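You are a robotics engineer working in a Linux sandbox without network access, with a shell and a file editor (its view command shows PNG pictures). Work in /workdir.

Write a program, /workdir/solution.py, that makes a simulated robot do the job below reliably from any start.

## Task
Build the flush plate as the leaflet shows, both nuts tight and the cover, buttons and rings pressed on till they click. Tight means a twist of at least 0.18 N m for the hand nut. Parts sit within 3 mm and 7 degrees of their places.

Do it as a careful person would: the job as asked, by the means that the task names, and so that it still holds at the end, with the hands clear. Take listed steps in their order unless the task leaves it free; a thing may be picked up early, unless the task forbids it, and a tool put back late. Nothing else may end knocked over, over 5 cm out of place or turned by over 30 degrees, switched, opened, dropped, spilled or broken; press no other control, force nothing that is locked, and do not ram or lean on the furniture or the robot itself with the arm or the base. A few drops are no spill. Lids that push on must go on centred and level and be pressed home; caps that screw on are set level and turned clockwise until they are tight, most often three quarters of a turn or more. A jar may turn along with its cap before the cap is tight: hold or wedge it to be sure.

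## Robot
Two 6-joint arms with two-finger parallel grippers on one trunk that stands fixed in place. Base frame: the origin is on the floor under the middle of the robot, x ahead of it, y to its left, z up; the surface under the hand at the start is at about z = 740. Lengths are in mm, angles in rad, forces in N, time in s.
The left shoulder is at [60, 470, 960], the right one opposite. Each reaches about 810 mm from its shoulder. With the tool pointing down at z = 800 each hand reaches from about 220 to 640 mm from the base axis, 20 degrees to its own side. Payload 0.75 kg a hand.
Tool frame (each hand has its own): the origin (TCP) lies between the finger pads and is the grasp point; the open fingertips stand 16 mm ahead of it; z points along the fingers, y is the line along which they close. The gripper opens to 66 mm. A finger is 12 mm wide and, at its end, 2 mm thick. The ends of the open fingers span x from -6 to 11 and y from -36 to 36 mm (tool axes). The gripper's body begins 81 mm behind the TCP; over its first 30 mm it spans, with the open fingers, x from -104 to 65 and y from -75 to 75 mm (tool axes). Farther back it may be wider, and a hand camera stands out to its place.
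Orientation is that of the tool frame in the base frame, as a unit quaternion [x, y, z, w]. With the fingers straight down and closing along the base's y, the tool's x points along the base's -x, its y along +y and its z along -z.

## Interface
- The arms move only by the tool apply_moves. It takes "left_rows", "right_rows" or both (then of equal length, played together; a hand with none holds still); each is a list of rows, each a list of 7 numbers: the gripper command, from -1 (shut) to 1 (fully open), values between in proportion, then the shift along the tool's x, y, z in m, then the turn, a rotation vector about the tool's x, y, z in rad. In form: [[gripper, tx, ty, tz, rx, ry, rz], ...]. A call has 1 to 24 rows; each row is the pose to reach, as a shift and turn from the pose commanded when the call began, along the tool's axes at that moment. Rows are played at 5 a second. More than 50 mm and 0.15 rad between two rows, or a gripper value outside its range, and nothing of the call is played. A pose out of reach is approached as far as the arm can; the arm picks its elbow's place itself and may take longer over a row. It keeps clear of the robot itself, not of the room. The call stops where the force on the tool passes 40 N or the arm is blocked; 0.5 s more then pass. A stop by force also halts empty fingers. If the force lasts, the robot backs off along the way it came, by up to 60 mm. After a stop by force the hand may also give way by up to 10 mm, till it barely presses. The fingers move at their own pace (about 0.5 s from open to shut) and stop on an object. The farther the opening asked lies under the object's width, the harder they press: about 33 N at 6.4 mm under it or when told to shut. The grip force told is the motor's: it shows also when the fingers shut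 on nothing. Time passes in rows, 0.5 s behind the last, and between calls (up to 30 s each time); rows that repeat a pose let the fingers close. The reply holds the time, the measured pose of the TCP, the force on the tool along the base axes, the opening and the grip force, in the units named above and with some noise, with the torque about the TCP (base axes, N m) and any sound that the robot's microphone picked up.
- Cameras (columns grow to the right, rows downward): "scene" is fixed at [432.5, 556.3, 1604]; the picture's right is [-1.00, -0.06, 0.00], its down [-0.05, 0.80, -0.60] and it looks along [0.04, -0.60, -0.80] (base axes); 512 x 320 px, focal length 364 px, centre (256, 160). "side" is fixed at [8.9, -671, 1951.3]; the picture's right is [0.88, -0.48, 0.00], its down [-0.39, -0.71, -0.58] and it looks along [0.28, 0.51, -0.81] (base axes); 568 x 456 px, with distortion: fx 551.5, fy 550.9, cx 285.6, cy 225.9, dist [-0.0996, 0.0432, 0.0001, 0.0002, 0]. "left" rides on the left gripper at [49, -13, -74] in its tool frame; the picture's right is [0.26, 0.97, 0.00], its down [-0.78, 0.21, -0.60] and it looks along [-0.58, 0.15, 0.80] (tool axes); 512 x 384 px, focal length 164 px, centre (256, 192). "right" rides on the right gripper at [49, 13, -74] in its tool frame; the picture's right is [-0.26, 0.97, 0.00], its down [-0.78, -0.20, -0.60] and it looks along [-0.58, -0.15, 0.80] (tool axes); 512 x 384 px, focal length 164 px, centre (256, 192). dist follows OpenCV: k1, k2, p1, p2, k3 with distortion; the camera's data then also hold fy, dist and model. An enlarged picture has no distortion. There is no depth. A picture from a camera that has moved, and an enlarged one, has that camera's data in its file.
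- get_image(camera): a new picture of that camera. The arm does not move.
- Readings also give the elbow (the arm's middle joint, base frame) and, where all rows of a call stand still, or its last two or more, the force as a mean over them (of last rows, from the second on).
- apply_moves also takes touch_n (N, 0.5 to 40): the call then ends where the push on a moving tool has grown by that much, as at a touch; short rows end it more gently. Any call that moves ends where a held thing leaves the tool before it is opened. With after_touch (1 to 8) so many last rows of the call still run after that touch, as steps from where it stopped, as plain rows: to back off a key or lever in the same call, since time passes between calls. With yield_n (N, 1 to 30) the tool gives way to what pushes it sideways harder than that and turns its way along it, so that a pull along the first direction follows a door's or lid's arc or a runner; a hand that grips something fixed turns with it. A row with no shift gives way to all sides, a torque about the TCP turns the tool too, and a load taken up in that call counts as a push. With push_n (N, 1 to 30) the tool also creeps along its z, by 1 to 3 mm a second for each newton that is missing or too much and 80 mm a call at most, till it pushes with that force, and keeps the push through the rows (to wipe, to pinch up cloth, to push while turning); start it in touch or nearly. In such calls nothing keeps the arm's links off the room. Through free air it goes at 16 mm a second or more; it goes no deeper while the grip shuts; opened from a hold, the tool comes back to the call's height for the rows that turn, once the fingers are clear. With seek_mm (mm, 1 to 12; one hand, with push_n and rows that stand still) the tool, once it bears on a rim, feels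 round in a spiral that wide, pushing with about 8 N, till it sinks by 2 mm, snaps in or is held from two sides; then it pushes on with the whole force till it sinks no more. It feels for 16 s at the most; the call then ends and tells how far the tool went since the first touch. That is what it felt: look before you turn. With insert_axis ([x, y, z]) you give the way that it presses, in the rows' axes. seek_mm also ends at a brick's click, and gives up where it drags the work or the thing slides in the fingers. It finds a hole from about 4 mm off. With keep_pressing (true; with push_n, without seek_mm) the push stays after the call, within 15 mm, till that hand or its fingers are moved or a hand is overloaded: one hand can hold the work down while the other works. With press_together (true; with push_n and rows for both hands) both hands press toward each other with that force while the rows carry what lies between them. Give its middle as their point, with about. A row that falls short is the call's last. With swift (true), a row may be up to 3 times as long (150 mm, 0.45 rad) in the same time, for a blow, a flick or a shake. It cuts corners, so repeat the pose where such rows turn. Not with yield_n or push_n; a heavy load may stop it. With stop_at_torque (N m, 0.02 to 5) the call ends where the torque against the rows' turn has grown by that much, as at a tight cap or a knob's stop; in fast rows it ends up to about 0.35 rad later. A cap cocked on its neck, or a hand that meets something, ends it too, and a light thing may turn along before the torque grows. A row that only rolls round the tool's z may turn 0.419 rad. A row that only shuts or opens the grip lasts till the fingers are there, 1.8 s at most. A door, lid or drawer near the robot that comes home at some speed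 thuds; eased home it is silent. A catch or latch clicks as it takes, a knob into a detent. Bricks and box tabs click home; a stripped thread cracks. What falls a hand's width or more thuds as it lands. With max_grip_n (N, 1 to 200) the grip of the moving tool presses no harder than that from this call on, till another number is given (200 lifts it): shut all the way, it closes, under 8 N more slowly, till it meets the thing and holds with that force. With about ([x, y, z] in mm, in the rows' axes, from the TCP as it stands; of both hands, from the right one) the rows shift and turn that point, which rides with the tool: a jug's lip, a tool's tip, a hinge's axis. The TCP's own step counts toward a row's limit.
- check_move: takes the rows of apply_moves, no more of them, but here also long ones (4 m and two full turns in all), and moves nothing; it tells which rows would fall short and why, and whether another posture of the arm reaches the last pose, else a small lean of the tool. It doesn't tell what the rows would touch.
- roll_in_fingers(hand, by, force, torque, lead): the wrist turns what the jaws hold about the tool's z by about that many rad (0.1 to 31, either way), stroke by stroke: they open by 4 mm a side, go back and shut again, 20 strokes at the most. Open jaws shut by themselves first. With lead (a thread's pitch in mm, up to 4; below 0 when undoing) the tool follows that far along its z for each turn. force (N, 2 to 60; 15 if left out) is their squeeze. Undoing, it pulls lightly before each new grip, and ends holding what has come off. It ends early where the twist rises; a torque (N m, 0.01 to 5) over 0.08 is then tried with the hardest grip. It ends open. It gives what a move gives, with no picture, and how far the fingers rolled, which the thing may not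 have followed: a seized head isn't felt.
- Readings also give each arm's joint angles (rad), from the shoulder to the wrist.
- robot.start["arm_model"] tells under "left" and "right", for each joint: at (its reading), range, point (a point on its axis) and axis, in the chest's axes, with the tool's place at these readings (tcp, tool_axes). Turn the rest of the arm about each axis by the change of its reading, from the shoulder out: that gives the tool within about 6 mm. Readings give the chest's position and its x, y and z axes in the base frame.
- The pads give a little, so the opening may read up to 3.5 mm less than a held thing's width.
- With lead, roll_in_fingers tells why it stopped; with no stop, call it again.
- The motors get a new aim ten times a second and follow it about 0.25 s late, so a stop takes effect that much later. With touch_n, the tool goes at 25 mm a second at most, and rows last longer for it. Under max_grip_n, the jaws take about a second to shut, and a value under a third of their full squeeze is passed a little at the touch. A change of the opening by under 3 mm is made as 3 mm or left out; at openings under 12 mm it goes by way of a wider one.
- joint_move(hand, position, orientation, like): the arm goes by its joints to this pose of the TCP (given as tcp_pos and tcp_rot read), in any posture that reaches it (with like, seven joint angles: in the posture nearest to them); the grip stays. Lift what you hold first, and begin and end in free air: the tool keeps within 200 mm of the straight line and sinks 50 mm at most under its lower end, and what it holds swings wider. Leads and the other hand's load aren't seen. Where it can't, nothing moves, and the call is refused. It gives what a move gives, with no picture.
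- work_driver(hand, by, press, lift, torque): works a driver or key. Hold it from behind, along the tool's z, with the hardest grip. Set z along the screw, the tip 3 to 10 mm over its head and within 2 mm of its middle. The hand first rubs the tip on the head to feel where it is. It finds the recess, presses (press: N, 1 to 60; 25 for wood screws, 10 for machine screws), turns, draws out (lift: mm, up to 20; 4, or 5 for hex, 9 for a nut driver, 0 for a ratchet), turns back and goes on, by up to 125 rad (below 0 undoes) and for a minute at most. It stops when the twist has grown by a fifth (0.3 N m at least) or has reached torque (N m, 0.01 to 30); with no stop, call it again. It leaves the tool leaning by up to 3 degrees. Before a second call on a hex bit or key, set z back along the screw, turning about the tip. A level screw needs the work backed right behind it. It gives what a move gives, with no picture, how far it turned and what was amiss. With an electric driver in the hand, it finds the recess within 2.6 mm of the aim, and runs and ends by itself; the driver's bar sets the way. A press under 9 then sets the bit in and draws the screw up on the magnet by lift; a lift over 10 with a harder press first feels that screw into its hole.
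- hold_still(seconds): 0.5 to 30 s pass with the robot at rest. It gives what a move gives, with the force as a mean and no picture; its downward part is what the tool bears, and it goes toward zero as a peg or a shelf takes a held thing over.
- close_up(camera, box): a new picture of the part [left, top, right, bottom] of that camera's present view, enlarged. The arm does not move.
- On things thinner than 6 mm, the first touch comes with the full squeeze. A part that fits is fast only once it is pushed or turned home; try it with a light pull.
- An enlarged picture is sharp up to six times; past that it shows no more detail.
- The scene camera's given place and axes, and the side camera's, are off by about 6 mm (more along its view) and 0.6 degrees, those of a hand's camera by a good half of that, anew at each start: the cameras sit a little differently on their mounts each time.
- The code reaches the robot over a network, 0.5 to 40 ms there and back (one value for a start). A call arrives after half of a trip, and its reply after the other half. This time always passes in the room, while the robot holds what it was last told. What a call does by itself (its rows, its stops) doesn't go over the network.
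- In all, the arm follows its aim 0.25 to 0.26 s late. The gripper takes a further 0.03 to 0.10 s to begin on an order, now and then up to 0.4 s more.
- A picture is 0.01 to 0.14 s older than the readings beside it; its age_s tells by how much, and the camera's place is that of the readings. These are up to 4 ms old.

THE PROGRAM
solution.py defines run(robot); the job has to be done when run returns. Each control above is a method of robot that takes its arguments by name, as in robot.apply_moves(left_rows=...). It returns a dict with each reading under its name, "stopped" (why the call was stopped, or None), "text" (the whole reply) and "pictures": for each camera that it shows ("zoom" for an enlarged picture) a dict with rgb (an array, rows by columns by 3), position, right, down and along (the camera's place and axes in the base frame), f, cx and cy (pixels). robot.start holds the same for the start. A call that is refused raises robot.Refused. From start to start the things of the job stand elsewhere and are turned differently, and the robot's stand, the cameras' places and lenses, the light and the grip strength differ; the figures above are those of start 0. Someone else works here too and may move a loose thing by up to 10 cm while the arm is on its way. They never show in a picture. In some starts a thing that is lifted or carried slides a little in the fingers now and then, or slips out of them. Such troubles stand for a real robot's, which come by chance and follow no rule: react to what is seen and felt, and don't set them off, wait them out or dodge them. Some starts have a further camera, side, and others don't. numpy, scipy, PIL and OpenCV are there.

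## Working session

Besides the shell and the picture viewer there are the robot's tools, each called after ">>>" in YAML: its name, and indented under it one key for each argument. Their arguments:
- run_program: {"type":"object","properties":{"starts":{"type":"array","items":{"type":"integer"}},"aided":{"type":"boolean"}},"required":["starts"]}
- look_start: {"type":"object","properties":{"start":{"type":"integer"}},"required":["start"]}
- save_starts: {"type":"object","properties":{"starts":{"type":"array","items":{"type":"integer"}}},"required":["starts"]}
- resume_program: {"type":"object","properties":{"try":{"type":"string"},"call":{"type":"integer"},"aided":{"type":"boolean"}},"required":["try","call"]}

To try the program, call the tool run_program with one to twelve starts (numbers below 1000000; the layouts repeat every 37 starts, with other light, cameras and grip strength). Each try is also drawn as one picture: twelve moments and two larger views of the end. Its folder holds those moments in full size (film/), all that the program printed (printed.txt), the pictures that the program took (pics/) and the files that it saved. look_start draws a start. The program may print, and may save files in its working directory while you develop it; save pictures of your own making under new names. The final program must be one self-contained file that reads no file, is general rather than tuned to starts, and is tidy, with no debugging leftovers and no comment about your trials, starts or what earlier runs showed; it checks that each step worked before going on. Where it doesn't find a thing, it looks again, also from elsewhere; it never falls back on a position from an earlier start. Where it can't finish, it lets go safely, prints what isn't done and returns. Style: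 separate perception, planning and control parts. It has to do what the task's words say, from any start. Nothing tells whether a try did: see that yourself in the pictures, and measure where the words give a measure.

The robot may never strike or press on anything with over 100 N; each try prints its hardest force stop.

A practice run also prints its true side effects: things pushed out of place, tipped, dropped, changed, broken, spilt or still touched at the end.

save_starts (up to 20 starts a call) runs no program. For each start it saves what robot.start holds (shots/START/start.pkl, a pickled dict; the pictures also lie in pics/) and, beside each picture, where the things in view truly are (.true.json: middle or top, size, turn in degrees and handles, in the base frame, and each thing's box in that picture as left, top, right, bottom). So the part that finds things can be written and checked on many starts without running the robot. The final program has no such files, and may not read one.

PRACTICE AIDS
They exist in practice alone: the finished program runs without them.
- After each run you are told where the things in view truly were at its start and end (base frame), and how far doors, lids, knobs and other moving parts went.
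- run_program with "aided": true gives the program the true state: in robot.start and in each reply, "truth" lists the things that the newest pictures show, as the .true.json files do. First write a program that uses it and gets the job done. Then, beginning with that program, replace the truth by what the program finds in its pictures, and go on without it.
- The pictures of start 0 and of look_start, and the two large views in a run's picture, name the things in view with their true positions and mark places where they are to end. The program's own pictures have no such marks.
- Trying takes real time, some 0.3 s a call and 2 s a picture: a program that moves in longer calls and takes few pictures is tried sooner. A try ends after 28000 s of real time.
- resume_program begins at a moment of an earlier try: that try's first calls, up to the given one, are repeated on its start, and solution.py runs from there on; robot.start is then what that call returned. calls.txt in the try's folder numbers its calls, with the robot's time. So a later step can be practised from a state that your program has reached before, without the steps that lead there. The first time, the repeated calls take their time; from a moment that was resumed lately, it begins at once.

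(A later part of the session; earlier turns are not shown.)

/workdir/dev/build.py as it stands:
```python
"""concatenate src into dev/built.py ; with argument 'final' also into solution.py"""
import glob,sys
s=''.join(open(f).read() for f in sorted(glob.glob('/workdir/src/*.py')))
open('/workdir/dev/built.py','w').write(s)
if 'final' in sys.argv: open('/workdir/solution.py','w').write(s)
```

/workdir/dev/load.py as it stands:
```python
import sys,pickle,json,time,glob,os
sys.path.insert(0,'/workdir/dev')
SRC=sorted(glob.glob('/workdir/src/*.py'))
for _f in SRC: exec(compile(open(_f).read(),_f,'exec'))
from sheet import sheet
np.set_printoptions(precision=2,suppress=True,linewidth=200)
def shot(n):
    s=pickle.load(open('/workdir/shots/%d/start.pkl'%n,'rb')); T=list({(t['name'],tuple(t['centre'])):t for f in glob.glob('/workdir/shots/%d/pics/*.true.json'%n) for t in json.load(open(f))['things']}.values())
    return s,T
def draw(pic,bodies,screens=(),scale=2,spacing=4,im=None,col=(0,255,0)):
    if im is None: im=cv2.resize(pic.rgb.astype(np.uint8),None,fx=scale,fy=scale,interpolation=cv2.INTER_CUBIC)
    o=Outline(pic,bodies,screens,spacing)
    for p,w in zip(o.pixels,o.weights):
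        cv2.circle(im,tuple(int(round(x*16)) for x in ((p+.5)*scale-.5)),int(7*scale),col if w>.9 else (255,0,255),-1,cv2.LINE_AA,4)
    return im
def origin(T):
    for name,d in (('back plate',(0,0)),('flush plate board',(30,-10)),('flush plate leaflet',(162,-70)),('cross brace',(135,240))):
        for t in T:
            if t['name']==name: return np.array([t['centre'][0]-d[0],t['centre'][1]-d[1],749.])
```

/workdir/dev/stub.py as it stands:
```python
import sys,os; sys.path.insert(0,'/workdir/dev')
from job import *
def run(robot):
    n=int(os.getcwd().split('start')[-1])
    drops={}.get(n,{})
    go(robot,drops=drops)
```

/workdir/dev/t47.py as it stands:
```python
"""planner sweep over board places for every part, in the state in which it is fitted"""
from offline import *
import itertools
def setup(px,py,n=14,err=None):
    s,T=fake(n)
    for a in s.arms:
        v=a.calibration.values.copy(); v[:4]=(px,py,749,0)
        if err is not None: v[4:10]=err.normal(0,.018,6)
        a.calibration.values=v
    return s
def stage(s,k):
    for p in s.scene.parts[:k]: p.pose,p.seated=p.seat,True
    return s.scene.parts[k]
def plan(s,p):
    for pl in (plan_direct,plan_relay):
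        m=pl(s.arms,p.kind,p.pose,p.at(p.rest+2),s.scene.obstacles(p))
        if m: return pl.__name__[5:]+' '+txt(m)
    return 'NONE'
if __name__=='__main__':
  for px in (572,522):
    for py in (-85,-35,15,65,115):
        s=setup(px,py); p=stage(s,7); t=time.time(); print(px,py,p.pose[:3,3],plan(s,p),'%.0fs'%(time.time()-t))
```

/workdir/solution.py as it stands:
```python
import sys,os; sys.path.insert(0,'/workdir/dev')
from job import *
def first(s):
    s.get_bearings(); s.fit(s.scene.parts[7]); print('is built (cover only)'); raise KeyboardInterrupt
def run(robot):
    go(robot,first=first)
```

```bash
cd /workdir; cp dev/stub.py solution.py; for n in 26 63 100 137 174 211; do echo == $n; sed -n '/TAKE cover/,$p' runs/055_start$n/o.txt | grep -E "TAKE|held|up |low |rub|Trying|STOP|HEARD|part " | cut -c1-140; done
```

```text
== 26
[51] TAKE cover plate right tilt 45 w 36 cost 5.5 from [  23.77 -234.      0.26] to [ 0.  0. 12.]
[54]   part cover plate [ 0.1  -0.27  0.7  -0.67 -1.87  0.25] share 0.81 n 0 [  23.91 -234.28    0.96]
[56]     up 1 h 3.5 [ 0.55 -0.54  0.    0.25 -3.8  -1.39]
[59]     low 3 h -0.1 [-0.35  0.69  0.    0.21 -8.11  6.54] Fz 4.5
[63]   held [  -0.89   -0.13    2.59   59.74 -127.52   36.42] share 0.77 n 0 at [  34.48 -234.33   17.4 ] axis [-120.36   29.57] gap 35.5
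[68]   held [-0.02 -0.03  0.04  2.07 -2.63 -1.13] share 0.76 n 0 at [-0.54 -0.84 60.93] axis [10.06  9.43] gap 35.5
[70]     up 1 h 6.0 [ 1.77  0.4   0.   10.99 -9.95 -3.58]
[73]   held [ 0.09 -0.11 -0.13 -1.04  1.7  -0.65] share 0.70 n 0 at [-1.6   0.53 47.25] axis [5.65 6.06] gap 35.5
[78]     up 5 h -0.1 [-0.75  1.39  0.    0.51 -3.01  0.35]
[85]     low 7 h 0.0 [-1.01 -0.5   0.   -2.99  1.42  2.82] Fz 5.3
[89]   held [-0.03  0.07 -0.1   0.59  0.74 -1.46] share 0.73 n 0 at [ 0.66  0.96 10.34] axis [-0.82 -1.57] gap 35.4
[93]   part cover plate [-0.1  -0.34 -0.28 -0.52 -1.84 -2.3 ] share 0.79 n 0 [ 0.6   0.61 10.07]
[100]     up 1 h 3.9 [-0.4  -0.87  0.   -6.38 -5.89  0.86]
   HEARD 'snap'
[109]   part cover plate [-0.96 -0.97 -0.56 -3.21  4.06  4.2 ] share 0.75 n 0 [-0.44 -0.43  9.51]
== 63
[51] TAKE cover plate right tilt 45 w 36 cost 5.5 from [  23.76 -234.14    0.3 ] to [ 0.  0. 12.]
[54]   part cover plate [-0.72 -0.06  0.12 -1.38  0.35  1.57] share 0.76 n 0 [  23.04 -234.22    0.42]
[56]     up 1 h 5.5 [  0.64   1.35   0.     5.63 -10.31  -2.77]
[60]     low 4 h -1.4 [ 1.16 -1.46  0.    3.03 -7.72 -0.09] Fz 4.7
[64]   held [ -0.38  -0.55  -0.45   7.82 -64.59  -1.57] share 0.56 n 0 at [  22.94 -233.13   20.02] axis [-59.53  13.75] gap 36.4
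[69]   held [-0.29 -0.27  0.64 -9.58 -9.15 -6.82] share 0.70 n 0 at [-2.01 -3.04 60.34] axis [3.52 8.44] gap 36.4
[71]     up 1 h 7.2 [  0.12  -0.05   0.     8.42 -12.01  -0.48]
[74]   held [-0.07 -0.06 -0.02 -2.85 -4.21 -1.87] share 0.68 n 0 at [ 0.58  1.11 48.26] axis [2.66 1.33] gap 36.4
[74]     up 0 h 7.4 [ 0.48  0.12  0.    8.87 -9.1  -2.9 ]
[81]     low 7 h -0.1 [-0.98 -0.74  0.   -2.18 -0.49  2.02] Fz 4.8
[85]   held [-0.06  0.07 -0.02 -1.74 -4.98  0.52] share 0.70 n 0 at [ 0.69  1.12 10.44] axis [-4.23 -4.16] gap 36.0
[89]   part cover plate [-0.42 -0.75  0.23 -3.49  2.27 -2.55] share 0.79 n 0 [ 0.24  0.31 10.67]
[99]     up 4 h 4.1 [ 0.97 -0.56  0.   -6.13 -0.16  2.64]
   HEARD 'snap'
[107]   part cover plate [-0.08 -0.45 -1.54 -3.46  0.91  1.68] share 0.81 n 0 [ 0.14 -0.21  9.13]
== 100
[51] TAKE cover plate right tilt 45 w 36 cost 5.4 from [  23.68 -234.2     0.31] to [ 0.  0. 12.]
[54]   part cover plate [-0.41 -0.01  0.26 -0.71  0.14  1.07] share 0.74 n 0 [  23.27 -234.23    0.57]
[57]     up 2 h 2.9 [  1.04   0.15   0.     4.98 -10.69  -0.88]
[60]     low 3 h 0.0 [-0.86 -0.33  0.    3.95 -9.55 -0.31] Fz 4.1
[64]   held [ -0.47  -0.58   1.62  45.68 -49.53  30.35] share 0.72 n 0 at [  27.27 -235.27   16.57] axis [-39.01  24.99] gap 36.7
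[69]   held [ 0.08 -0.11  0.17  3.44 -6.44  0.32] share 0.67 n 0 at [-3.89 -3.77 58.01] axis [ 4.85 22.37] gap 36.7
[71]     up 1 h 7.9 [ -0.32   1.27   0.     1.89 -12.75  -3.91]
[74]   held [-0.01  0.07 -0.06  1.44 -6.57 -0.04] share 0.71 n 0 at [ 1.11 -0.14 48.95] axis [-0.27 -5.59] gap 36.7
[79]     up 5 h -4.3 [ 0.77 -1.01  0.    1.07 -4.34 -4.44]
[84]     low 5 h 1.6 [-0.22 -1.22  0.    3.62 -5.91 -0.29] Fz 5.3
        rub 1.5 h -0.7 Fz 6.8
        rub 2.2 h -0.8 Fz 6.4
        rub 3.0 h -1.2 Fz 6.9
[87]     low 0 h 0.4 [ 0.83  1.14  0.   -1.3  -0.97  5.12] Fz 6.9
[91]   held [-0.11  0.09  0.45 -4.97 -4.81 -0.51] share 0.69 n 0 at [-0.88 -0.28 10.78] axis [-4.07 -6.1 ] gap 36.3
[95]   part cover plate [ 0.44 -0.26 -0.3  -3.88  2.53 -6.38] share 0.79 n 0 [-0.49 -0.61 10.48]
[102]     up 1 h 4.9 [ -0.53  -0.78   0.    -6.73 -10.64   2.9 ]
   HEARD 'snap'
[111]   part cover plate [ 0.9   0.44 -1.27 -5.42  1.15  5.14] share 0.79 n 0 [ 0.39 -0.27  9.22]
== 137
[51] TAKE cover plate right tilt 45 w 36 cost 5.4 from [  23.77 -234.06    0.33] to [ 0.  0. 12.]
[54]   part cover plate [ 0.84  0.16  0.33 -0.12 -0.37 -1.28] share 0.76 n 0 [  24.62 -233.9     0.66]
[56]     up 1 h 2.6 [ 0.64 -0.09  0.    3.98 -6.98 -3.89]
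[58]     low 2 h 0.6 [ -0.69   0.22   0.    10.2  -14.23  -0.26] Fz 4.8
[62]   held [  -1.79   -0.24    2.38   64.03 -107.7    44.36] share 0.61 n 0 at [  35.73 -233.37   18.53] axis [-101.36   28.59] gap 36.0
[67]   held [ 0.12  0.07 -0.01  4.73  0.95 -0.  ] share 0.66 n 0 at [-0.14 -1.5  61.63] axis [ 7.41 14.31] gap 35.6
[69]     up 1 h 4.0 [ 0.88  0.25  0.    5.85 -8.9   0.43]
[72]   held [-0.03  0.08  0.07 -0.82 -1.87 -1.64] share 0.69 n 0 at [-1.45  0.73 44.9 ] axis [4.62 3.24] gap 35.6
[74]     up 2 h 0.4 [ 0.25 -0.68 -0.    5.73 -7.58 -0.36]
[79]     low 5 h 0.4 [  0.06   0.16   0.     4.69 -11.56   5.77] Fz 4.8
[83]   held [ 0.02 -0.02 -0.31 -3.3  -6.52  0.83] share 0.63 n 0 at [-0.32  0.25 10.53] axis [ 2.51 -0.13] gap 35.6
[87]   part cover plate [ 0.34 -0.59  0.32  3.37 -2.78 -1.2 ] share 0.73 n 0 [ 0.07 -0.28 10.86]
[94]     up 1 h 7.2 [ 0.28  0.66  0.   -5.63 -9.6  -0.24]
   HEARD 'snap'
[103]   part cover plate [-0.5   0.25 -1.44 -3.09 -1.04  2.19] share 0.87 n 0 [-0.41 -0.09  9.42]
== 174
[51] TAKE cover plate right tilt 45 w 36 cost 5.4 from [  23.64 -233.99    0.41] to [ 0.  0. 12.]
[54]   part cover plate [ 0.46  0.09  0.28 -1.51 -1.82 -1.61] share 0.76 n 0 [  24.13 -233.93    0.69]
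[56]     up 1 h 1.9 [ 0.69  0.35  0.   -0.67 -6.97  0.16]
[59]     low 3 h -1.3 [ 0.15 -0.83  0.    8.96 -7.72 -1.58] Fz 3.9
[63]   held [ -1.07  -0.74   0.02  -0.97 -79.9   -7.49] share 0.66 n 0 at [  24.17 -233.68   19.68] axis [-75.14  11.  ] gap 36.6
Trying again: the place for the cover plate is out of reach as it is held.
[66]   held [-0.02 -0.17  0.21 -3.41 -5.07 -0.83] share 0.67 n 0 at [  21.79 -257.85   42.47] axis [-0.12  5.96] gap 36.3
[69]     up 2 h 3.8 [ 0.51 -0.47  0.    5.49 -6.82 -1.77]
[75]     low 6 h 1.5 [-1.22 -1.93  0.    3.03  4.19 -7.15] Fz 5.5
[80]   part cover plate [-0.45  0.45  0.92 -0.26 -1.83 -0.24] share 0.76 n 0 [  24.63 -253.46    0.62]
[80] TAKE cover plate right tilt 45 w 36 cost 5.4 from [  24.63 -253.46    0.62] to [ 0.  0. 12.]
[83]   part cover plate [-0.05 -0.03  0.47 -0.4  -1.73 -1.05] share 0.78 n 0 [  24.61 -253.51    1.08]
[85]     up 1 h 7.5 [ 0.91 -0.1   0.    6.82 -6.58 -0.59]
[89]     low 4 h -1.0 [  0.34   1.21   0.     1.61 -10.16   3.93] Fz 4.5
[93]   held [ -0.99  -0.31   0.21   2.88 -12.61  -6.63] share 0.60 n 0 at [  23.54 -254.51   20.15] axis [-8.31 15.64] gap 37.2
[98]   held [-0.01 -0.23  0.09 -1.8  -5.   -1.01] share 0.55 n 0 at [-3.8  -4.01 59.86] axis [11.32  7.83] gap 37.2
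[100]     up 1 h 6.4 [ 0.88  1.75  0.   16.54 -9.76  0.33]
[103]   held [ 0.12 -0.58  0.58 -7.6  -4.54  3.15] share 0.72 n 0 at [-0.8  -0.51 48.08] axis [3.52 6.3 ] gap 37.2
[108]     up 5 h 2.8 [-1.07 -0.18  0.    0.44 -2.06  1.24]
[114]     low 6 h 1.7 [-0.54 -0.67  0.    7.05  5.27 -1.95] Fz 6.5
        rub 1.5 h -0.7 Fz 6.4
        rub 2.2 h -1.2 Fz 6.3
[116]     low 0 h 0.5 [ 0.17  0.36  0.   -6.52 -0.47  5.81] Fz 6.3
[120]   held [ -0.14   0.09   0.17  -4.12 -29.55   2.5 ] share 0.60 n 0 at [ 0.18  0.77 11.51] axis [-25.37 -15.78] gap 36.6
[124]   part cover plate [  0.4   -0.39  -0.82 -13.79  24.74   1.05] share 0.77 n 0 [ 0.13  0.12 10.69]
[133]     up 3 h 0.3 [  0.79  -0.65   0.   -10.37  -8.81   0.5 ]
   HEARD 'snap'
[143]   part cover plate [-0.16 -0.24 -1.67 -6.   -1.4   4.63] share 0.77 n 0 [-0.01 -0.22  9.02]
== 211
[51] TAKE cover plate right tilt 45 w 36 cost 5.5 from [  23.69 -234.      0.38] to [ 0.  0. 12.]
[54]   part cover plate [-0.07 -0.17  0.39 -0.7  -0.55  0.27] share 0.78 n 0 [  23.63 -234.18    0.77]
[56]     up 1 h 2.8 [ 0.36 -0.09  0.   -1.68 -8.53 -1.64]
[59]     low 3 h 0.1 [ 0.43 -0.27  0.    3.68 -9.39 -0.51] Fz 5.2
[63]   held [-0.49 -0.89  0.4  10.12 -2.38  7.51] share 0.71 n 0 at [  22.98 -234.19   20.24] axis [0.03 9.62] gap 36.9
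[68]   held [-0.09 -0.13  0.39  2.36 -7.69  0.84] share 0.79 n 0 at [-2.73 -3.35 58.67] axis [ 7.62 16.09] gap 36.9
[70]     up 1 h 7.2 [  1.85   0.11  -0.     8.89 -11.5   -7.44]
[73]   held [-0.02 -0.05  0.05 -1.29 -2.61 -0.55] share 0.76 n 0 at [-0.9   1.28 48.26] axis [2.65 0.6 ] gap 36.9
[78]     up 5 h 3.2 [-1.02  0.13  0.    3.51 -1.66  3.92]
[85]     low 7 h 3.3 [-1.1  -1.01  0.   -4.14  6.1   8.58] Fz 6.7
        rub 1.5 h -1.9 Fz 5.6
[87]     low 1 h 1.4 [ 0.67 -0.39  0.   -6.74 -6.27  4.62] Fz 6.3
[91]   held [-0.2   0.27  0.95 -0.99 -7.29 -9.24] share 0.73 n 0 at [ 0.1   0.94 10.5 ] axis [-1.52 -2.37] gap 36.1
[95]   part cover plate [ 0.33 -0.43 -0.32 -1.41  0.19 -1.73] share 0.78 n 0 [ 0.42  0.48 10.19]
[105]     up 4 h 6.3 [0.65 0.58 0.   3.87 0.71 2.77]
   HEARD 'snap'
[114]   part cover plate [-0.5  -0.58 -1.02 -4.49 -0.02  2.37] share 0.83 n 0 [-0.08 -0.18  9.17]
```

```bash
cd /workdir; python dev/build.py final; awk 'length>120{print FILENAME": "FNR}' solution.py; md5sum solution.py
```

```text
89605443b77e60d391721e5a3ab4167a  solution.py
```

>>> run_program:
  starts: [32,33,34,35,36,322,197,118]
  aided: false

```text
start 32: the program ran to its end; ended at 1066 s after 820 calls; force stops 0; side effects: none; picture: runs/056_start32/film.png
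truly, at the start (base frame, mm): cross brace middle [557.0, 305.0, 764.0], turned -90.0 degrees; red push rod middle [334.0, 303.0, 766.0], turned -139.0 degrees; return spring middle [467.0, 376.0, 756.0], turned 38.0 degrees; blue push rod middle [282.0, 328.0, 766.0], turned 4.0 degrees; return spring middle [286.0, 289.0, 756.0], turned -72.0 degrees; hand nut middle [362.0, 379.0, 757.0], turned -52.0 degrees; large flush button middle [322.0, 165.0, 761.0], turned -7.0 degrees; hand nut middle [303.0, 382.0, 757.0], turned -165.0 degrees; small flush button middle [320.0, -111.0, 761.0], turned -159.0 degrees; cover plate middle [446.0, -169.0, 767.0], turned -90.0 degrees; large trim ring middle [450.0, 246.0, 754.0], turned -34.0 degrees; small trim ring middle [307.0, -247.0, 754.0], turned -138.0 degrees; back plate middle [422.0, 65.0, 769.0], turned -90.0 degrees; flush plate leaflet middle [584.0, -5.0, 897.0], turned -90.0 degrees; flush plate board middle [452.0, 55.0, 749.0], turned -90.0 degrees; guest soap middle [335.0, -330.0, 751.0], turned -90.0 degrees
truly, at the end (base frame, mm): cross brace middle [421.0, 66.0, 762.0], turned -90.0 degrees; red push rod middle [421.0, 108.0, 774.0], turned -159.0 degrees; return spring middle [421.0, 23.0, 774.0], turned 29.0 degrees; blue push rod middle [422.0, 24.0, 774.0], turned -26.0 degrees; return spring middle [421.0, 108.0, 774.0], turned -75.0 degrees; hand nut middle [463.0, 66.0, 775.0], turned -110.0 degrees; large flush button middle [421.0, 108.0, 793.0], turned -7.0 degrees; hand nut middle [379.0, 66.0, 775.0], turned 119.0 degrees; small flush button middle [422.0, 24.0, 793.0], turned -173.0 degrees; cover plate middle [421.0, 66.0, 777.0], turned -90.0 degrees; large trim ring middle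 [421.0, 108.0, 796.0], turned -19.0 degrees; small trim ring middle [422.0, 24.0, 796.0], turned -92.0 degrees; guest soap middle [335.0, -330.0, 751.0], turned -90.0 degrees; green guest tray left front ear middle [322.0, -458.0, 741.0], turned to -0.0 degrees (shut 90.0, open 0.0); green guest tray left inner wall middle [398.0, -412.0, 741.0], turned to -0.0 degrees (shut 90.0, open 0.0); lip balm tin middle [418.0, -330.0, 750.0], turned -90.0 degrees
truly, parts that move: green guest tray left inner wall turns from 90 (shut) to 0 (open) degrees: -0 at the start, -0 to -0 on the way, -0 at the end; green guest tray left front ear turns from 90 (shut) to 0 (open) degrees: -0 at the start, -0 to -0 on the way, -0 at the end; green guest tray left wall top turns from 90 (shut) to 0 (open) degrees: -0 at the start, -0 to -0 on the way, -0 at the end
Trying again: the spring on the red rod is not where it was expected.
The flush plate is built.

start 33: the program ran to its end; ended at 1173 s after 853 calls; force stops 0; side effects: none; picture: runs/056_start33/film.png
truly, at the start (base frame, mm): cross brace middle [707.0, 255.0, 764.0], turned -90.0 degrees; red push rod middle [617.0, 184.0, 766.0], turned 166.0 degrees; return spring middle [443.0, 101.0, 756.0], turned -144.0 degrees; blue push rod middle [633.0, 283.0, 766.0], turned -65.0 degrees; return spring middle [423.0, 40.0, 756.0], turned 0.0 degrees; hand nut middle [452.0, 281.0, 757.0], turned 86.0 degrees; large flush button middle [445.0, -92.0, 761.0], turned -176.0 degrees; hand nut middle [436.0, -34.0, 757.0], turned -164.0 degrees; small flush button middle [442.0, -186.0, 761.0], turned 135.0 degrees; cover plate middle [596.0, -219.0, 767.0], turned -90.0 degrees; large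 trim ring middle [539.0, 299.0, 754.0], turned 72.0 degrees; small trim ring middle [434.0, -267.0, 754.0], turned 80.0 degrees; back plate middle [572.0, 15.0, 769.0], turned -90.0 degrees; flush plate board middle [602.0, 5.0, 749.0], turned -90.0 degrees; guest soap middle [485.0, -380.0, 751.0], turned -90.0 degrees; flush plate leaflet middle [734.0, -55.0, 897.0], turned -90.0 degrees
truly, at the end (base frame, mm): cross brace middle [569.0, 17.0, 762.0], turned -90.0 degrees; red push rod middle [568.0, 60.0, 774.0], turned 148.0 degrees; return spring middle [568.0, 60.0, 774.0], turned -144.0 degrees; blue push rod middle [568.0, -24.0, 774.0], turned -119.0 degrees; hand nut middle [526.0, 17.0, 775.0], turned 13.0 degrees; large flush button middle [568.0, 60.0, 793.0], turned -160.0 degrees; hand nut middle [610.0, 17.0, 775.0], turned 150.0 degrees; small flush button middle [568.0, -24.0, 793.0], turned 167.0 degrees; cover plate middle [568.0, 17.0, 777.0], turned -90.0 degrees; large trim ring middle [568.0, 59.0, 796.0], turned 42.0 degrees; small trim ring middle [568.0, -25.0, 796.0], turned 170.0 degrees; guest soap middle [485.0, -380.0, 751.0], turned -90.0 degrees; green guest tray left front ear middle [472.0, -508.0, 741.0], turned to -0.0 degrees (shut 90.0, open 0.0); lip balm tin middle [568.0, -380.0, 750.0], turned -90.0 degrees; green guest tray left inner wall middle [548.0, -462.0, 741.0], turned to -0.0 degrees (shut 90.0, open 0.0); green guest tray left outer wall middle [548.0, -508.0, 741.0], turned to 0.0 degrees (shut 90.0, open 0.0)
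truly, parts that move: green guest tray left inner wall turns from 90 (shut) to 0 (open) degrees: -0 at the start, -0 to -0 on the way, -0 at the end; green guest tray left front ear turns from 90 (shut) to 0 (open) degrees: -0 at the start, -0 to -0 on the way, -0 at the end; green guest tray left outer wall turns from 90 (shut) to 0 (open) degrees: 0 at the start, 0 to 0 on the way, 0 at the end
The flush plate is built.

start 34: the program ran to its end; ended at 1038 s after 745 calls; force stops 0; side effects: none; picture: runs/056_start34/film.png
truly, at the start (base frame, mm): cross brace middle [607.0, 355.0, 764.0], turned -90.0 degrees; red push rod middle [394.0, 254.0, 766.0], turned -38.0 degrees; return spring middle [470.0, 443.0, 749.0], turned -179.0 degrees; blue push rod middle [371.0, 180.0, 766.0], turned -144.0 degrees; return spring middle [335.0, 412.0, 756.0], turned 180.0 degrees; hand nut middle [319.0, 196.0, 757.0], turned 60.0 degrees; large flush button middle [372.0, -35.0, 761.0], turned -90.0 degrees; hand nut middle [519.0, 261.0, 757.0], turned 37.0 degrees; small flush button middle [318.0, -97.0, 761.0], turned -43.0 degrees; cover plate middle [496.0, -119.0, 767.0], turned -90.0 degrees; large trim ring middle [360.0, 74.0, 754.0], turned 108.0 degrees; small trim ring middle [383.0, -111.0, 754.0], turned -175.0 degrees; back plate middle [472.0, 115.0, 769.0], turned -90.0 degrees; flush plate leaflet middle [634.0, 45.0, 897.0], turned -90.0 degrees; guest soap middle [385.0, -280.0, 751.0], turned -90.0 degrees; flush plate board middle [502.0, 105.0, 749.0], turned -90.0 degrees
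truly, at the end (base frame, mm): cross brace middle [465.0, 120.0, 762.0], turned -90.0 degrees; red push rod middle [465.0, 161.0, 774.0], turned -53.0 degrees; blue push rod middle [466.0, 77.0, 774.0], turned -142.0 degrees; return spring middle [465.0, 161.0, 774.0], turned 151.0 degrees; hand nut middle [508.0, 120.0, 775.0], turned 27.0 degrees; large flush button middle [465.0, 161.0, 793.0], turned -74.0 degrees; hand nut middle [424.0, 119.0, 775.0], turned 14.0 degrees; small flush button middle [466.0, 77.0, 793.0], turned -29.0 degrees; cover plate middle [466.0, 119.0, 777.0], turned -89.0 degrees; large trim ring middle [465.0, 161.0, 796.0], turned 94.0 degrees; small trim ring middle [466.0, 77.0, 796.0], turned -159.0 degrees; green guest tray left front ear middle [372.0, -408.0, 741.0], turned to -0.0 degrees (shut 90.0, open 0.0); guest soap middle [385.0, -280.0, 751.0], turned -90.0 degrees; green guest tray left wall top middle [448.0, -385.0, 741.0], turned to -0.0 degrees (shut 90.0, open 0.0); green guest tray left inner wall middle [448.0, -362.0, 741.0], turned to -0.0 degrees (shut 90.0, open 0.0); green guest tray left outer wall middle [448.0, -408.0, 741.0], turned to 0.0 degrees (shut 90.0, open 0.0)
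truly, parts that move: green guest tray left inner wall turns from 90 (shut) to 0 (open) degrees: -0 at the start, -0 to -0 on the way, -0 at the end; green guest tray left front ear turns from 90 (shut) to 0 (open) degrees: -0 at the start, -0 to -0 on the way, -0 at the end; green guest tray left wall top turns from 90 (shut) to 0 (open) degrees: -0 at the start, -0 to -0 on the way, -0 at the end; green guest tray left outer wall turns from 90 (shut) to 0 (open) degrees: 0 at the start, 0 to 0 on the way, 0 at the end
The flush plate is built.

start 35: the program ran to its end; ended at 1354 s after 1038 calls; force stops 0; side effects: none; picture: runs/056_start35/film.png
truly, at the start (base frame, mm): cross brace middle [607.0, 155.0, 764.0], turned -90.0 degrees; red push rod middle [378.0, -189.0, 766.0], turned 179.0 degrees; return spring middle [435.0, 34.0, 756.0], turned 169.0 degrees; blue push rod middle [365.0, 198.0, 766.0], turned -171.0 degrees; return spring middle [525.0, 228.0, 756.0], turned 58.0 degrees; hand nut middle [367.0, 30.0, 757.0], turned -104.0 degrees; large flush button middle [338.0, -46.0, 761.0], turned -76.0 degrees; hand nut middle [488.0, 153.0, 757.0], turned 29.0 degrees; small flush button middle [330.0, -297.0, 761.0], turned 48.0 degrees; cover plate middle [496.0, -319.0, 767.0], turned -90.0 degrees; large trim ring middle [407.0, 108.0, 754.0], turned 129.0 degrees; small trim ring middle [335.0, -393.0, 754.0], turned -151.0 degrees; back plate middle [472.0, -85.0, 769.0], turned -90.0 degrees; flush plate board middle [502.0, -95.0, 749.0], turned -90.0 degrees; flush plate leaflet middle [633.0, -155.0, 897.0], turned -90.0 degrees
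truly, at the end (base frame, mm): cross brace middle [470.0, -85.0, 762.0], turned -90.0 degrees; red push rod middle [470.0, -43.0, 774.0], turned 179.0 degrees; return spring middle [471.0, -43.0, 774.0], turned 150.0 degrees; blue push rod middle [471.0, -127.0, 774.0], turned 59.0 degrees; return spring middle [471.0, -126.0, 774.0], turned -103.0 degrees; hand nut middle [513.0, -85.0, 775.0], turned -157.0 degrees; large flush button middle [470.0, -43.0, 793.0], turned -92.0 degrees; hand nut middle [429.0, -85.0, 775.0], turned -27.0 degrees; small flush button middle [471.0, -127.0, 793.0], turned 63.0 degrees; cover plate middle [471.0, -85.0, 777.0], turned -90.0 degrees; large trim ring middle [406.0, 108.0, 754.0], turned 128.0 degrees; small trim ring middle [334.0, -393.0, 754.0], turned -151.0 degrees; guest soap middle [385.0, -480.0, 751.0], turned -90.0 degrees; lip balm tin middle [468.0, -480.0, 750.0], turned -90.0 degrees; green guest tray left front ear middle [372.0, -608.0, 741.0], turned to -0.0 degrees (shut 90.0, open 0.0); green guest tray left inner wall middle [448.0, -562.0, 741.0], turned to -0.0 degrees (shut 90.0, open 0.0)
truly, parts that move: green guest tray left inner wall turns from 90 (shut) to 0 (open) degrees: -0 at the start, -0 to -0 on the way, -0 at the end; green guest tray left front ear turns from 90 (shut) to 0 (open) degrees: -0 at the start, -0 to -0 on the way, -0 at the end
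Trying again: the spring on the blue rod does not go in.
Not done: the large trim ring is nowhere to be seen. Still to fit: large trim ring, small trim ring.

start 36: the program ran to its end; ended at 944 s after 717 calls; force stops 0; side effects: none; picture: runs/056_start36/film.png
truly, at the start (base frame, mm): cross brace middle [557.0, 355.0, 764.0], turned -90.0 degrees; red push rod middle [319.0, 224.0, 766.0], turned -120.0 degrees; return spring middle [447.0, 386.0, 756.0], turned 153.0 degrees; blue push rod middle [374.0, 248.0, 766.0], turned -14.0 degrees; return spring middle [325.0, 174.0, 756.0], turned -17.0 degrees; hand nut middle [314.0, 51.0, 757.0], turned -124.0 degrees; large flush button middle [336.0, -44.0, 761.0], turned 16.0 degrees; hand nut middle [474.0, 335.0, 757.0], turned 87.0 degrees; small flush button middle [309.0, 122.0, 761.0], turned 140.0 degrees; cover plate middle [446.0, -119.0, 767.0], turned -90.0 degrees; large trim ring middle [467.0, 280.0, 754.0], turned -90.0 degrees; small trim ring middle [322.0, -181.0, 754.0], turned -90.0 degrees; back plate middle [422.0, 115.0, 769.0], turned -90.0 degrees; flush plate leaflet middle [584.0, 45.0, 897.0], turned -90.0 degrees; flush plate board middle [452.0, 105.0, 749.0], turned -90.0 degrees; guest soap middle [335.0, -280.0, 751.0], turned -90.0 degrees
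truly, at the end (base frame, mm): cross brace middle [419.0, 117.0, 762.0], turned -90.0 degrees; red push rod middle [419.0, 158.0, 774.0], turned -107.0 degrees; return spring middle [420.0, 74.0, 774.0], turned 108.0 degrees; blue push rod middle [419.0, 74.0, 774.0], turned -27.0 degrees; return spring middle [419.0, 158.0, 774.0], turned 1.0 degrees; hand nut middle [461.0, 116.0, 775.0], turned 173.0 degrees; large flush button middle [420.0, 158.0, 793.0], turned 32.0 degrees; hand nut middle [377.0, 116.0, 775.0], turned -22.0 degrees; small flush button middle [419.0, 74.0, 793.0], turned 141.0 degrees; cover plate middle [419.0, 116.0, 777.0], turned -90.0 degrees; large trim ring middle [419.0, 158.0, 796.0], turned -135.0 degrees; small trim ring middle [419.0, 74.0, 796.0], turned -45.0 degrees; green guest tray left front ear middle [322.0, -408.0, 741.0], turned to -0.0 degrees (shut 90.0, open 0.0); guest soap middle [335.0, -280.0, 751.0], turned -90.0 degrees; green guest tray left wall top middle [398.0, -385.0, 741.0], turned to -0.0 degrees (shut 90.0, open 0.0); green guest tray left inner wall middle [398.0, -362.0, 741.0], turned to -0.0 degrees (shut 90.0, open 0.0)
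truly, parts that move: green guest tray left inner wall turns from 90 (shut) to 0 (open) degrees: -0 at the start, -0 to -0 on the way, -0 at the end; green guest tray left front ear turns from 90 (shut) to 0 (open) degrees: -0 at the start, -0 to -0 on the way, -0 at the end; green guest tray left wall top turns from 90 (shut) to 0 (open) degrees: -0 at the start, -0 to -0 on the way, -0 at the end
The flush plate is built.

start 322: the program ran to its end; ended at 1144 s after 831 calls; force stops 0; side effects: none; picture: runs/056_start322/film.png
truly, at the start (base frame, mm): cross brace middle [707.0, 305.0, 764.0], turned -90.0 degrees; red push rod middle [462.0, 41.0, 766.0], turned -118.0 degrees; return spring middle [448.0, 105.0, 756.0], turned 100.0 degrees; blue push rod middle [519.0, 234.0, 766.0], turned 66.0 degrees; return spring middle [499.0, 378.0, 756.0], turned 17.0 degrees; hand nut middle [475.0, 253.0, 757.0], turned -145.0 degrees; large flush button middle [424.0, -59.0, 761.0], turned 139.0 degrees; hand nut middle [591.0, 372.0, 757.0], turned 126.0 degrees; small flush button middle [447.0, -170.0, 761.0], turned 134.0 degrees; cover plate middle [596.0, -169.0, 767.0], turned -90.0 degrees; large trim ring middle [600.0, 261.0, 754.0], turned -115.0 degrees; small trim ring middle [443.0, -244.0, 754.0], turned -66.0 degrees; guest soap middle [485.0, -330.0, 751.0], turned -90.0 degrees; lip balm tin middle [568.0, -330.0, 750.0], turned -90.0 degrees; back plate middle [572.0, 65.0, 769.0], turned -90.0 degrees; flush plate board middle [602.0, 55.0, 749.0], turned -90.0 degrees
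truly, at the end (base frame, mm): cross brace middle [567.0, 63.0, 766.0], turned -93.0 degrees; red push rod middle [568.0, 105.0, 776.0], turned -102.0 degrees; return spring middle [568.0, 106.0, 776.0], turned 111.0 degrees; blue push rod middle [564.0, 21.0, 780.0], turned 31.0 degrees; hand nut middle [524.0, 65.0, 780.0], turned 167.0 degrees; large flush button middle [568.0, 106.0, 795.0], turned 167.0 degrees; hand nut middle [608.0, 62.0, 779.0], turned 83.0 degrees; small flush button middle [565.0, 22.0, 799.0], turned 40.0 degrees; cover plate middle [566.0, 64.0, 781.0], turned -92.0 degrees; large trim ring middle [568.0, 106.0, 798.0], turned -133.0 degrees; small trim ring middle [565.0, 22.0, 801.0], turned -142.0 degrees; guest soap middle [485.0, -330.0, 751.0], turned -90.0 degrees; green guest tray left front ear middle [472.0, -458.0, 741.0], turned to -0.0 degrees (shut 90.0, open 0.0); green guest tray left inner wall middle [548.0, -412.0, 741.0], turned to -0.0 degrees (shut 90.0, open 0.0); green guest tray left wall top middle [548.0, -435.0, 741.0], turned to -0.0 degrees (shut 90.0, open 0.0); green guest tray left outer wall middle [548.0, -458.0, 741.0], turned to 0.0 degrees (shut 90.0, open 0.0)
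truly, parts that move: green guest tray left inner wall turns from 90 (shut) to 0 (open) degrees: -0 at the start, -0 to -0 on the way, -0 at the end; green guest tray left front ear turns from 90 (shut) to 0 (open) degrees: -0 at the start, -0 to -0 on the way, -0 at the end; green guest tray left wall top turns from 90 (shut) to 0 (open) degrees: -0 at the start, -0 to -0 on the way, -0 at the end; green guest tray left outer wall turns from 90 (shut) to 0 (open) degrees: 0 at the start, 0 to 0 on the way, 0 at the end
Trying again: the small trim ring is not where it was expected.
The flush plate is built.

start 197: the program ran to its end; ended at 1033 s after 774 calls; force stops 0; side effects: none; picture: runs/056_start197/film.png
truly, at the start (base frame, mm): cross brace middle [657.0, 355.0, 764.0], turned -90.0 degrees; red push rod middle [375.0, 374.0, 766.0], turned 55.0 degrees; return spring middle [428.0, 229.0, 756.0], turned 99.0 degrees; blue push rod middle [421.0, 145.0, 766.0], turned -177.0 degrees; return spring middle [374.0, 138.0, 756.0], turned -131.0 degrees; hand nut middle [519.0, 415.0, 757.0], turned 12.0 degrees; large flush button middle [381.0, -142.0, 761.0], turned -115.0 degrees; hand nut middle [563.0, 353.0, 757.0], turned 117.0 degrees; small flush button middle [368.0, 220.0, 761.0], turned -63.0 degrees; cover plate middle [546.0, -119.0, 767.0], turned -90.0 degrees; large trim ring middle [444.0, 299.0, 754.0], turned 177.0 degrees; small trim ring middle [410.0, -212.0, 754.0], turned -80.0 degrees; guest soap middle [435.0, -280.0, 751.0], turned -90.0 degrees; back plate middle [522.0, 115.0, 769.0], turned -90.0 degrees; lip balm tin middle [518.0, -280.0, 750.0], turned -90.0 degrees; flush plate board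 middle [552.0, 105.0, 749.0], turned -90.0 degrees
truly, at the end (base frame, mm): cross brace middle [521.0, 116.0, 762.0], turned -90.0 degrees; red push rod middle [521.0, 157.0, 774.0], turned 39.0 degrees; return spring middle [521.0, 73.0, 774.0], turned 87.0 degrees; blue push rod middle [521.0, 73.0, 774.0], turned -171.0 degrees; return spring middle [521.0, 158.0, 774.0], turned -89.0 degrees; hand nut middle [479.0, 115.0, 775.0], turned -68.0 degrees; large flush button middle [521.0, 157.0, 793.0], turned -85.0 degrees; hand nut middle [563.0, 115.0, 775.0], turned 70.0 degrees; small flush button middle [521.0, 73.0, 793.0], turned -56.0 degrees; cover plate middle [521.0, 115.0, 777.0], turned -90.0 degrees; large trim ring middle [521.0, 157.0, 796.0], turned 148.0 degrees; small trim ring middle [521.0, 73.0, 796.0], turned 25.0 degrees; green guest tray left front ear middle [422.0, -408.0, 741.0], turned to -0.0 degrees (shut 90.0, open 0.0); guest soap middle [435.0, -280.0, 751.0], turned -90.0 degrees; green guest tray front wall middle [421.0, -535.0, 741.0], turned to -0.0 degrees (shut 90.0, open 0.0); green guest tray left wall top middle [498.0, -385.0, 741.0], turned to -0.0 degrees (shut 90.0, open 0.0)
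truly, parts that move: green guest tray left inner wall turns from 90 (shut) to 0 (open) degrees: -0 at the start, -0 to -0 on the way, -0 at the end; green guest tray left front ear turns from 90 (shut) to 0 (open) degrees: -0 at the start, -0 to -0 on the way, -0 at the end; green guest tray front wall turns from 90 (shut) to 0 (open) degrees: -0 at the start, -0 to -0 on the way, -0 at the end; green guest tray left wall top turns from 90 (shut) to 0 (open) degrees: -0 at the start, -0 to -0 on the way, -0 at the end
The flush plate is built.

start 118: the program ran to its end; ended at 1277 s after 988 calls; force stops 0; side effects: none; picture: runs/056_start118/film.png
truly, at the start (base frame, mm): cross brace middle [707.0, 205.0, 764.0], turned -90.0 degrees; red push rod middle [431.0, 13.0, 766.0], turned 33.0 degrees; return spring middle [481.0, 182.0, 756.0], turned 104.0 degrees; blue push rod middle [463.0, 278.0, 766.0], turned -68.0 degrees; return spring middle [422.0, 195.0, 756.0], turned -107.0 degrees; hand nut middle [430.0, 133.0, 757.0], turned 51.0 degrees; large flush button middle [454.0, -138.0, 761.0], turned 3.0 degrees; hand nut middle [624.0, 257.0, 757.0], turned 177.0 degrees; small flush button middle [472.0, -258.0, 761.0], turned -90.0 degrees; cover plate middle [596.0, -269.0, 767.0], turned -90.0 degrees; large trim ring middle [617.0, 130.0, 754.0], turned -90.0 degrees; small trim ring middle [472.0, -331.0, 754.0], turned -90.0 degrees; back plate middle [572.0, -35.0, 769.0], turned -90.0 degrees; flush plate board middle [602.0, -45.0, 749.0], turned -90.0 degrees
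truly, at the end (base frame, mm): cross brace middle [569.0, -37.0, 762.0], turned -90.0 degrees; red push rod middle [569.0, 5.0, 774.0], turned 32.0 degrees; return spring middle [570.0, 5.0, 774.0], turned 44.0 degrees; blue push rod middle [569.0, -79.0, 774.0], turned -98.0 degrees; return spring middle [569.0, -79.0, 774.0], turned -145.0 degrees; hand nut middle [611.0, -37.0, 775.0], turned -42.0 degrees; large flush button middle [569.0, 5.0, 793.0], turned 33.0 degrees; hand nut middle [527.0, -37.0, 775.0], turned 109.0 degrees; small flush button middle [569.0, -79.0, 793.0], turned -75.0 degrees; cover plate middle [569.0, -37.0, 777.0], turned -90.0 degrees; large trim ring middle [569.0, 5.0, 796.0], turned -105.0 degrees; small trim ring middle [569.0, -79.0, 796.0], turned -89.0 degrees; guest soap middle [485.0, -430.0, 751.0], turned -90.0 degrees; green guest tray left front ear middle [472.0, -558.0, 741.0], turned to -0.0 degrees (shut 90.0, open 0.0); lip balm tin middle [568.0, -430.0, 750.0], turned -90.0 degrees; green guest tray left inner wall middle [548.0, -512.0, 741.0], turned to -0.0 degrees (shut 90.0, open 0.0)
truly, parts that move: green guest tray left inner wall turns from 90 (shut) to 0 (open) degrees: -0 at the start, -0 to -0 on the way, -0 at the end; green guest tray left front ear turns from 90 (shut) to 0 (open) degrees: -0 at the start, -0 to -0 on the way, -0 at the end
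Trying again: the far hand nut is not where it was expected.
The flush plate is built.
```

View /workdir/runs/056_start322/film.png

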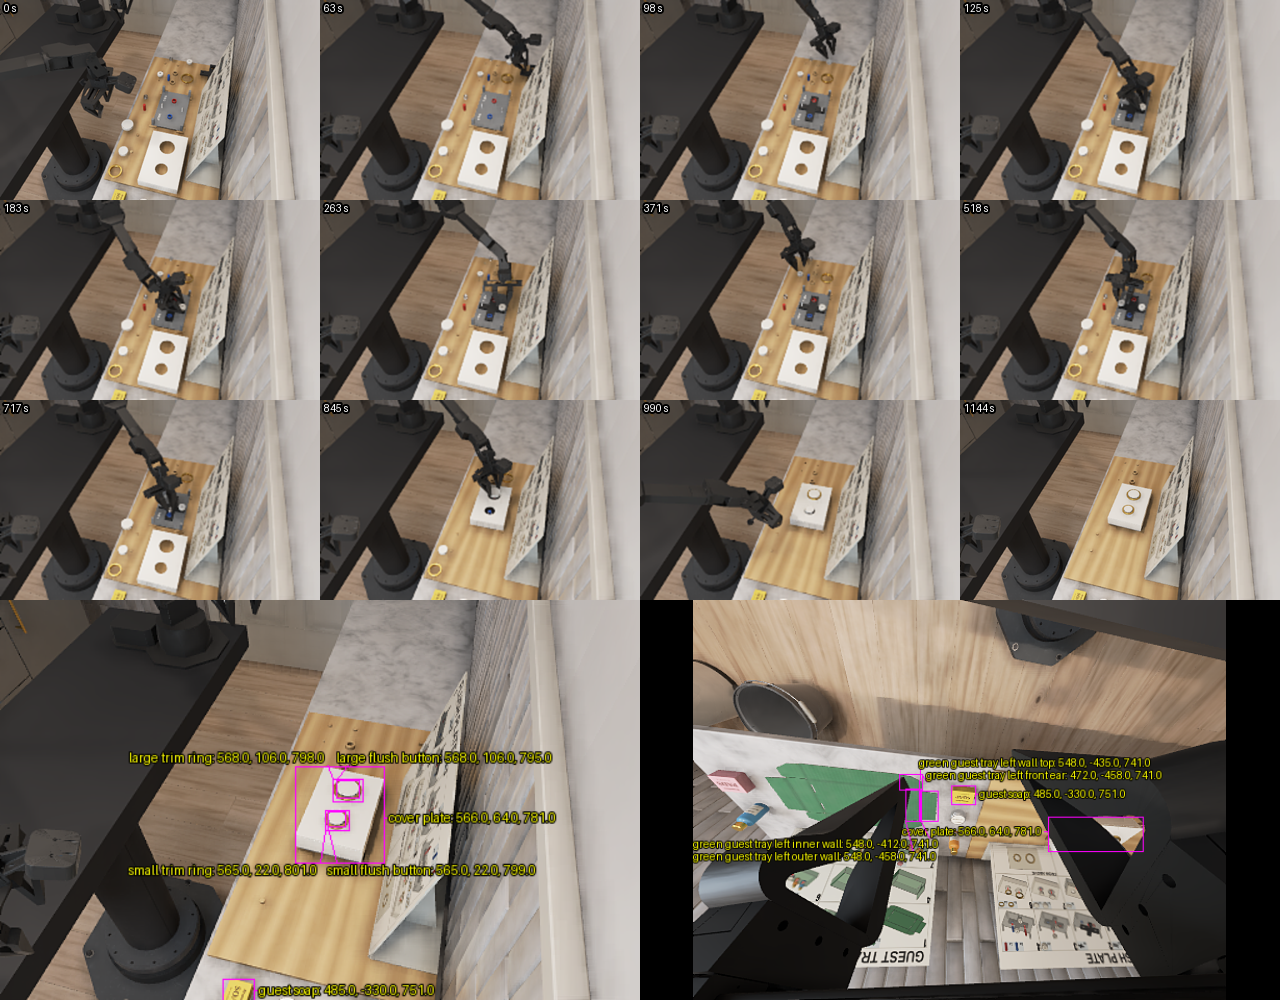

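```bash
cd /workdir; cp solution.py /tmp/solution_056.py; ls runs/056_start35/pics | wc -l; ls runs/056_start35/pics | head -12; head -5 runs/056_start322/calls.txt | cut -c1-250; ls runs/056_start322; cat dev/replay.py | head -40
```

```text
926
000_left.json
000_left.png
000_right.json
000_right.png
000_scene.json
000_scene.png
000_side.json
000_side.png
003_left.json
003_left.png
004_zoom.json
004_zoom.png
1 1.1 s joint_move
2 4.6 s apply_moves
3 4.6 s get_image
4 4.6 s close_up
5 4.6 s close_up
calls.txt
film
film.png
pics
printed.txt
solution.py
from load import *
exec(open('/workdir/dev/exp1.py').read())
class Fake:
    class Refused(Exception): pass
    def __init__(s,run): s.L=pickle.load(open('/workdir/runs/%s/log.pkl'%run,'rb')); s.start=s.L[0][2]
def calibrated(run,upto=None,quiet=True):
    """all hand pictures of a run, with fitted poses"""
    import io,contextlib
    F=Fake(run); out=[]
    with contextlib.redirect_stdout(io.StringIO() if quiet else sys.stdout):
        C=Cell(F)
        for k,(name,kw,r,tag) in enumerate(F.L[1:upto],1):
            if 'left_tcp_pos' in r:
                for a in C.arms: a._read(r)
            if name in('get_image','close_up') and kw['camera'] in('left','right'):
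                a=C.L if kw['camera']=='left' else C.R; p=Picture(list(r['pictures'].values())[0])
                a.q=a.link.inverse(p.told@inv(a.told_mount)); p.pose=a.calibration.camera(a.q); p.q=a.q; p.arm=a; p.k=k; p.gap=a.gap; p.tag=tag
                if name=='get_image': C.locate(a,[p])
                p.tool=a.pose; out.append(p)
    return C,out
def ortho(pics,z=0,res=.6,x=(-170,225),y=(-350,350)):
    u,v=np.meshgrid(np.arange(y[1],y[0],-res),np.arange(x[1],x[0],-res)); P=np.dstack([v,u,0*u+z]); best=np.zeros(u.shape); im=np.zeros(u.shape+(3,))
    for p in pics:
        px,d=p.project(P); ray=unit(P-p.pose[:3,3]); w=p.inside(px)*(d>10)*(-ray[...,2])**3*p.focal/np.maximum(d,1)
        w*=in_sight(p.pose[:3,3],P.reshape(-1,3),[Body(fingers_shape(p.gap),p.tool)]).reshape(u.shape)
        m=w>best; im[m]=lookup(p.rgb,px)[m]; best[m]=w[m]
    im=im.astype(np.uint8).copy()
    for k in range(-150,250,50): cv2.putText(im,'-%d'%k if 0 else str(k),(0,int((x[1]-k)/res)+4),0,.4,(0,0,255)); cv2.line(im,(30,int((x[1]-k)/res)),(im.shape[1],int((x[1]-k)/res)),(0,120,255),1) if k%100==0 else 0
    for k in range(-300,350,50): cv2.putText(im,str(k),(int((y[1]-k)/res),12),0,.4,(0,0,255)); cv2.line(im,(int((y[1]-k)/res),15),(int((y[1]-k)/res),im.shape[0]),(0,120,255),1) if k%100==0 else 0
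    return im
if __name__=='__main__':
    C,P=calibrated(sys.argv[1]); cv2.imwrite('/tmp/s.png',ortho(P[:12],8)[...,::-1])
```

>>> save_starts:
  starts: [322,35,34]

```text
shots/322: start.pkl, pics/000_scene.true.json, pics/000_right.true.json, pics/000_left.true.json, pics/000_side.true.json
shots/35: start.pkl, pics/000_scene.true.json, pics/000_right.true.json, pics/000_left.true.json, pics/000_side.true.json
shots/34: start.pkl, pics/000_scene.true.json, pics/000_right.true.json, pics/000_left.true.json, pics/000_side.true.json
```

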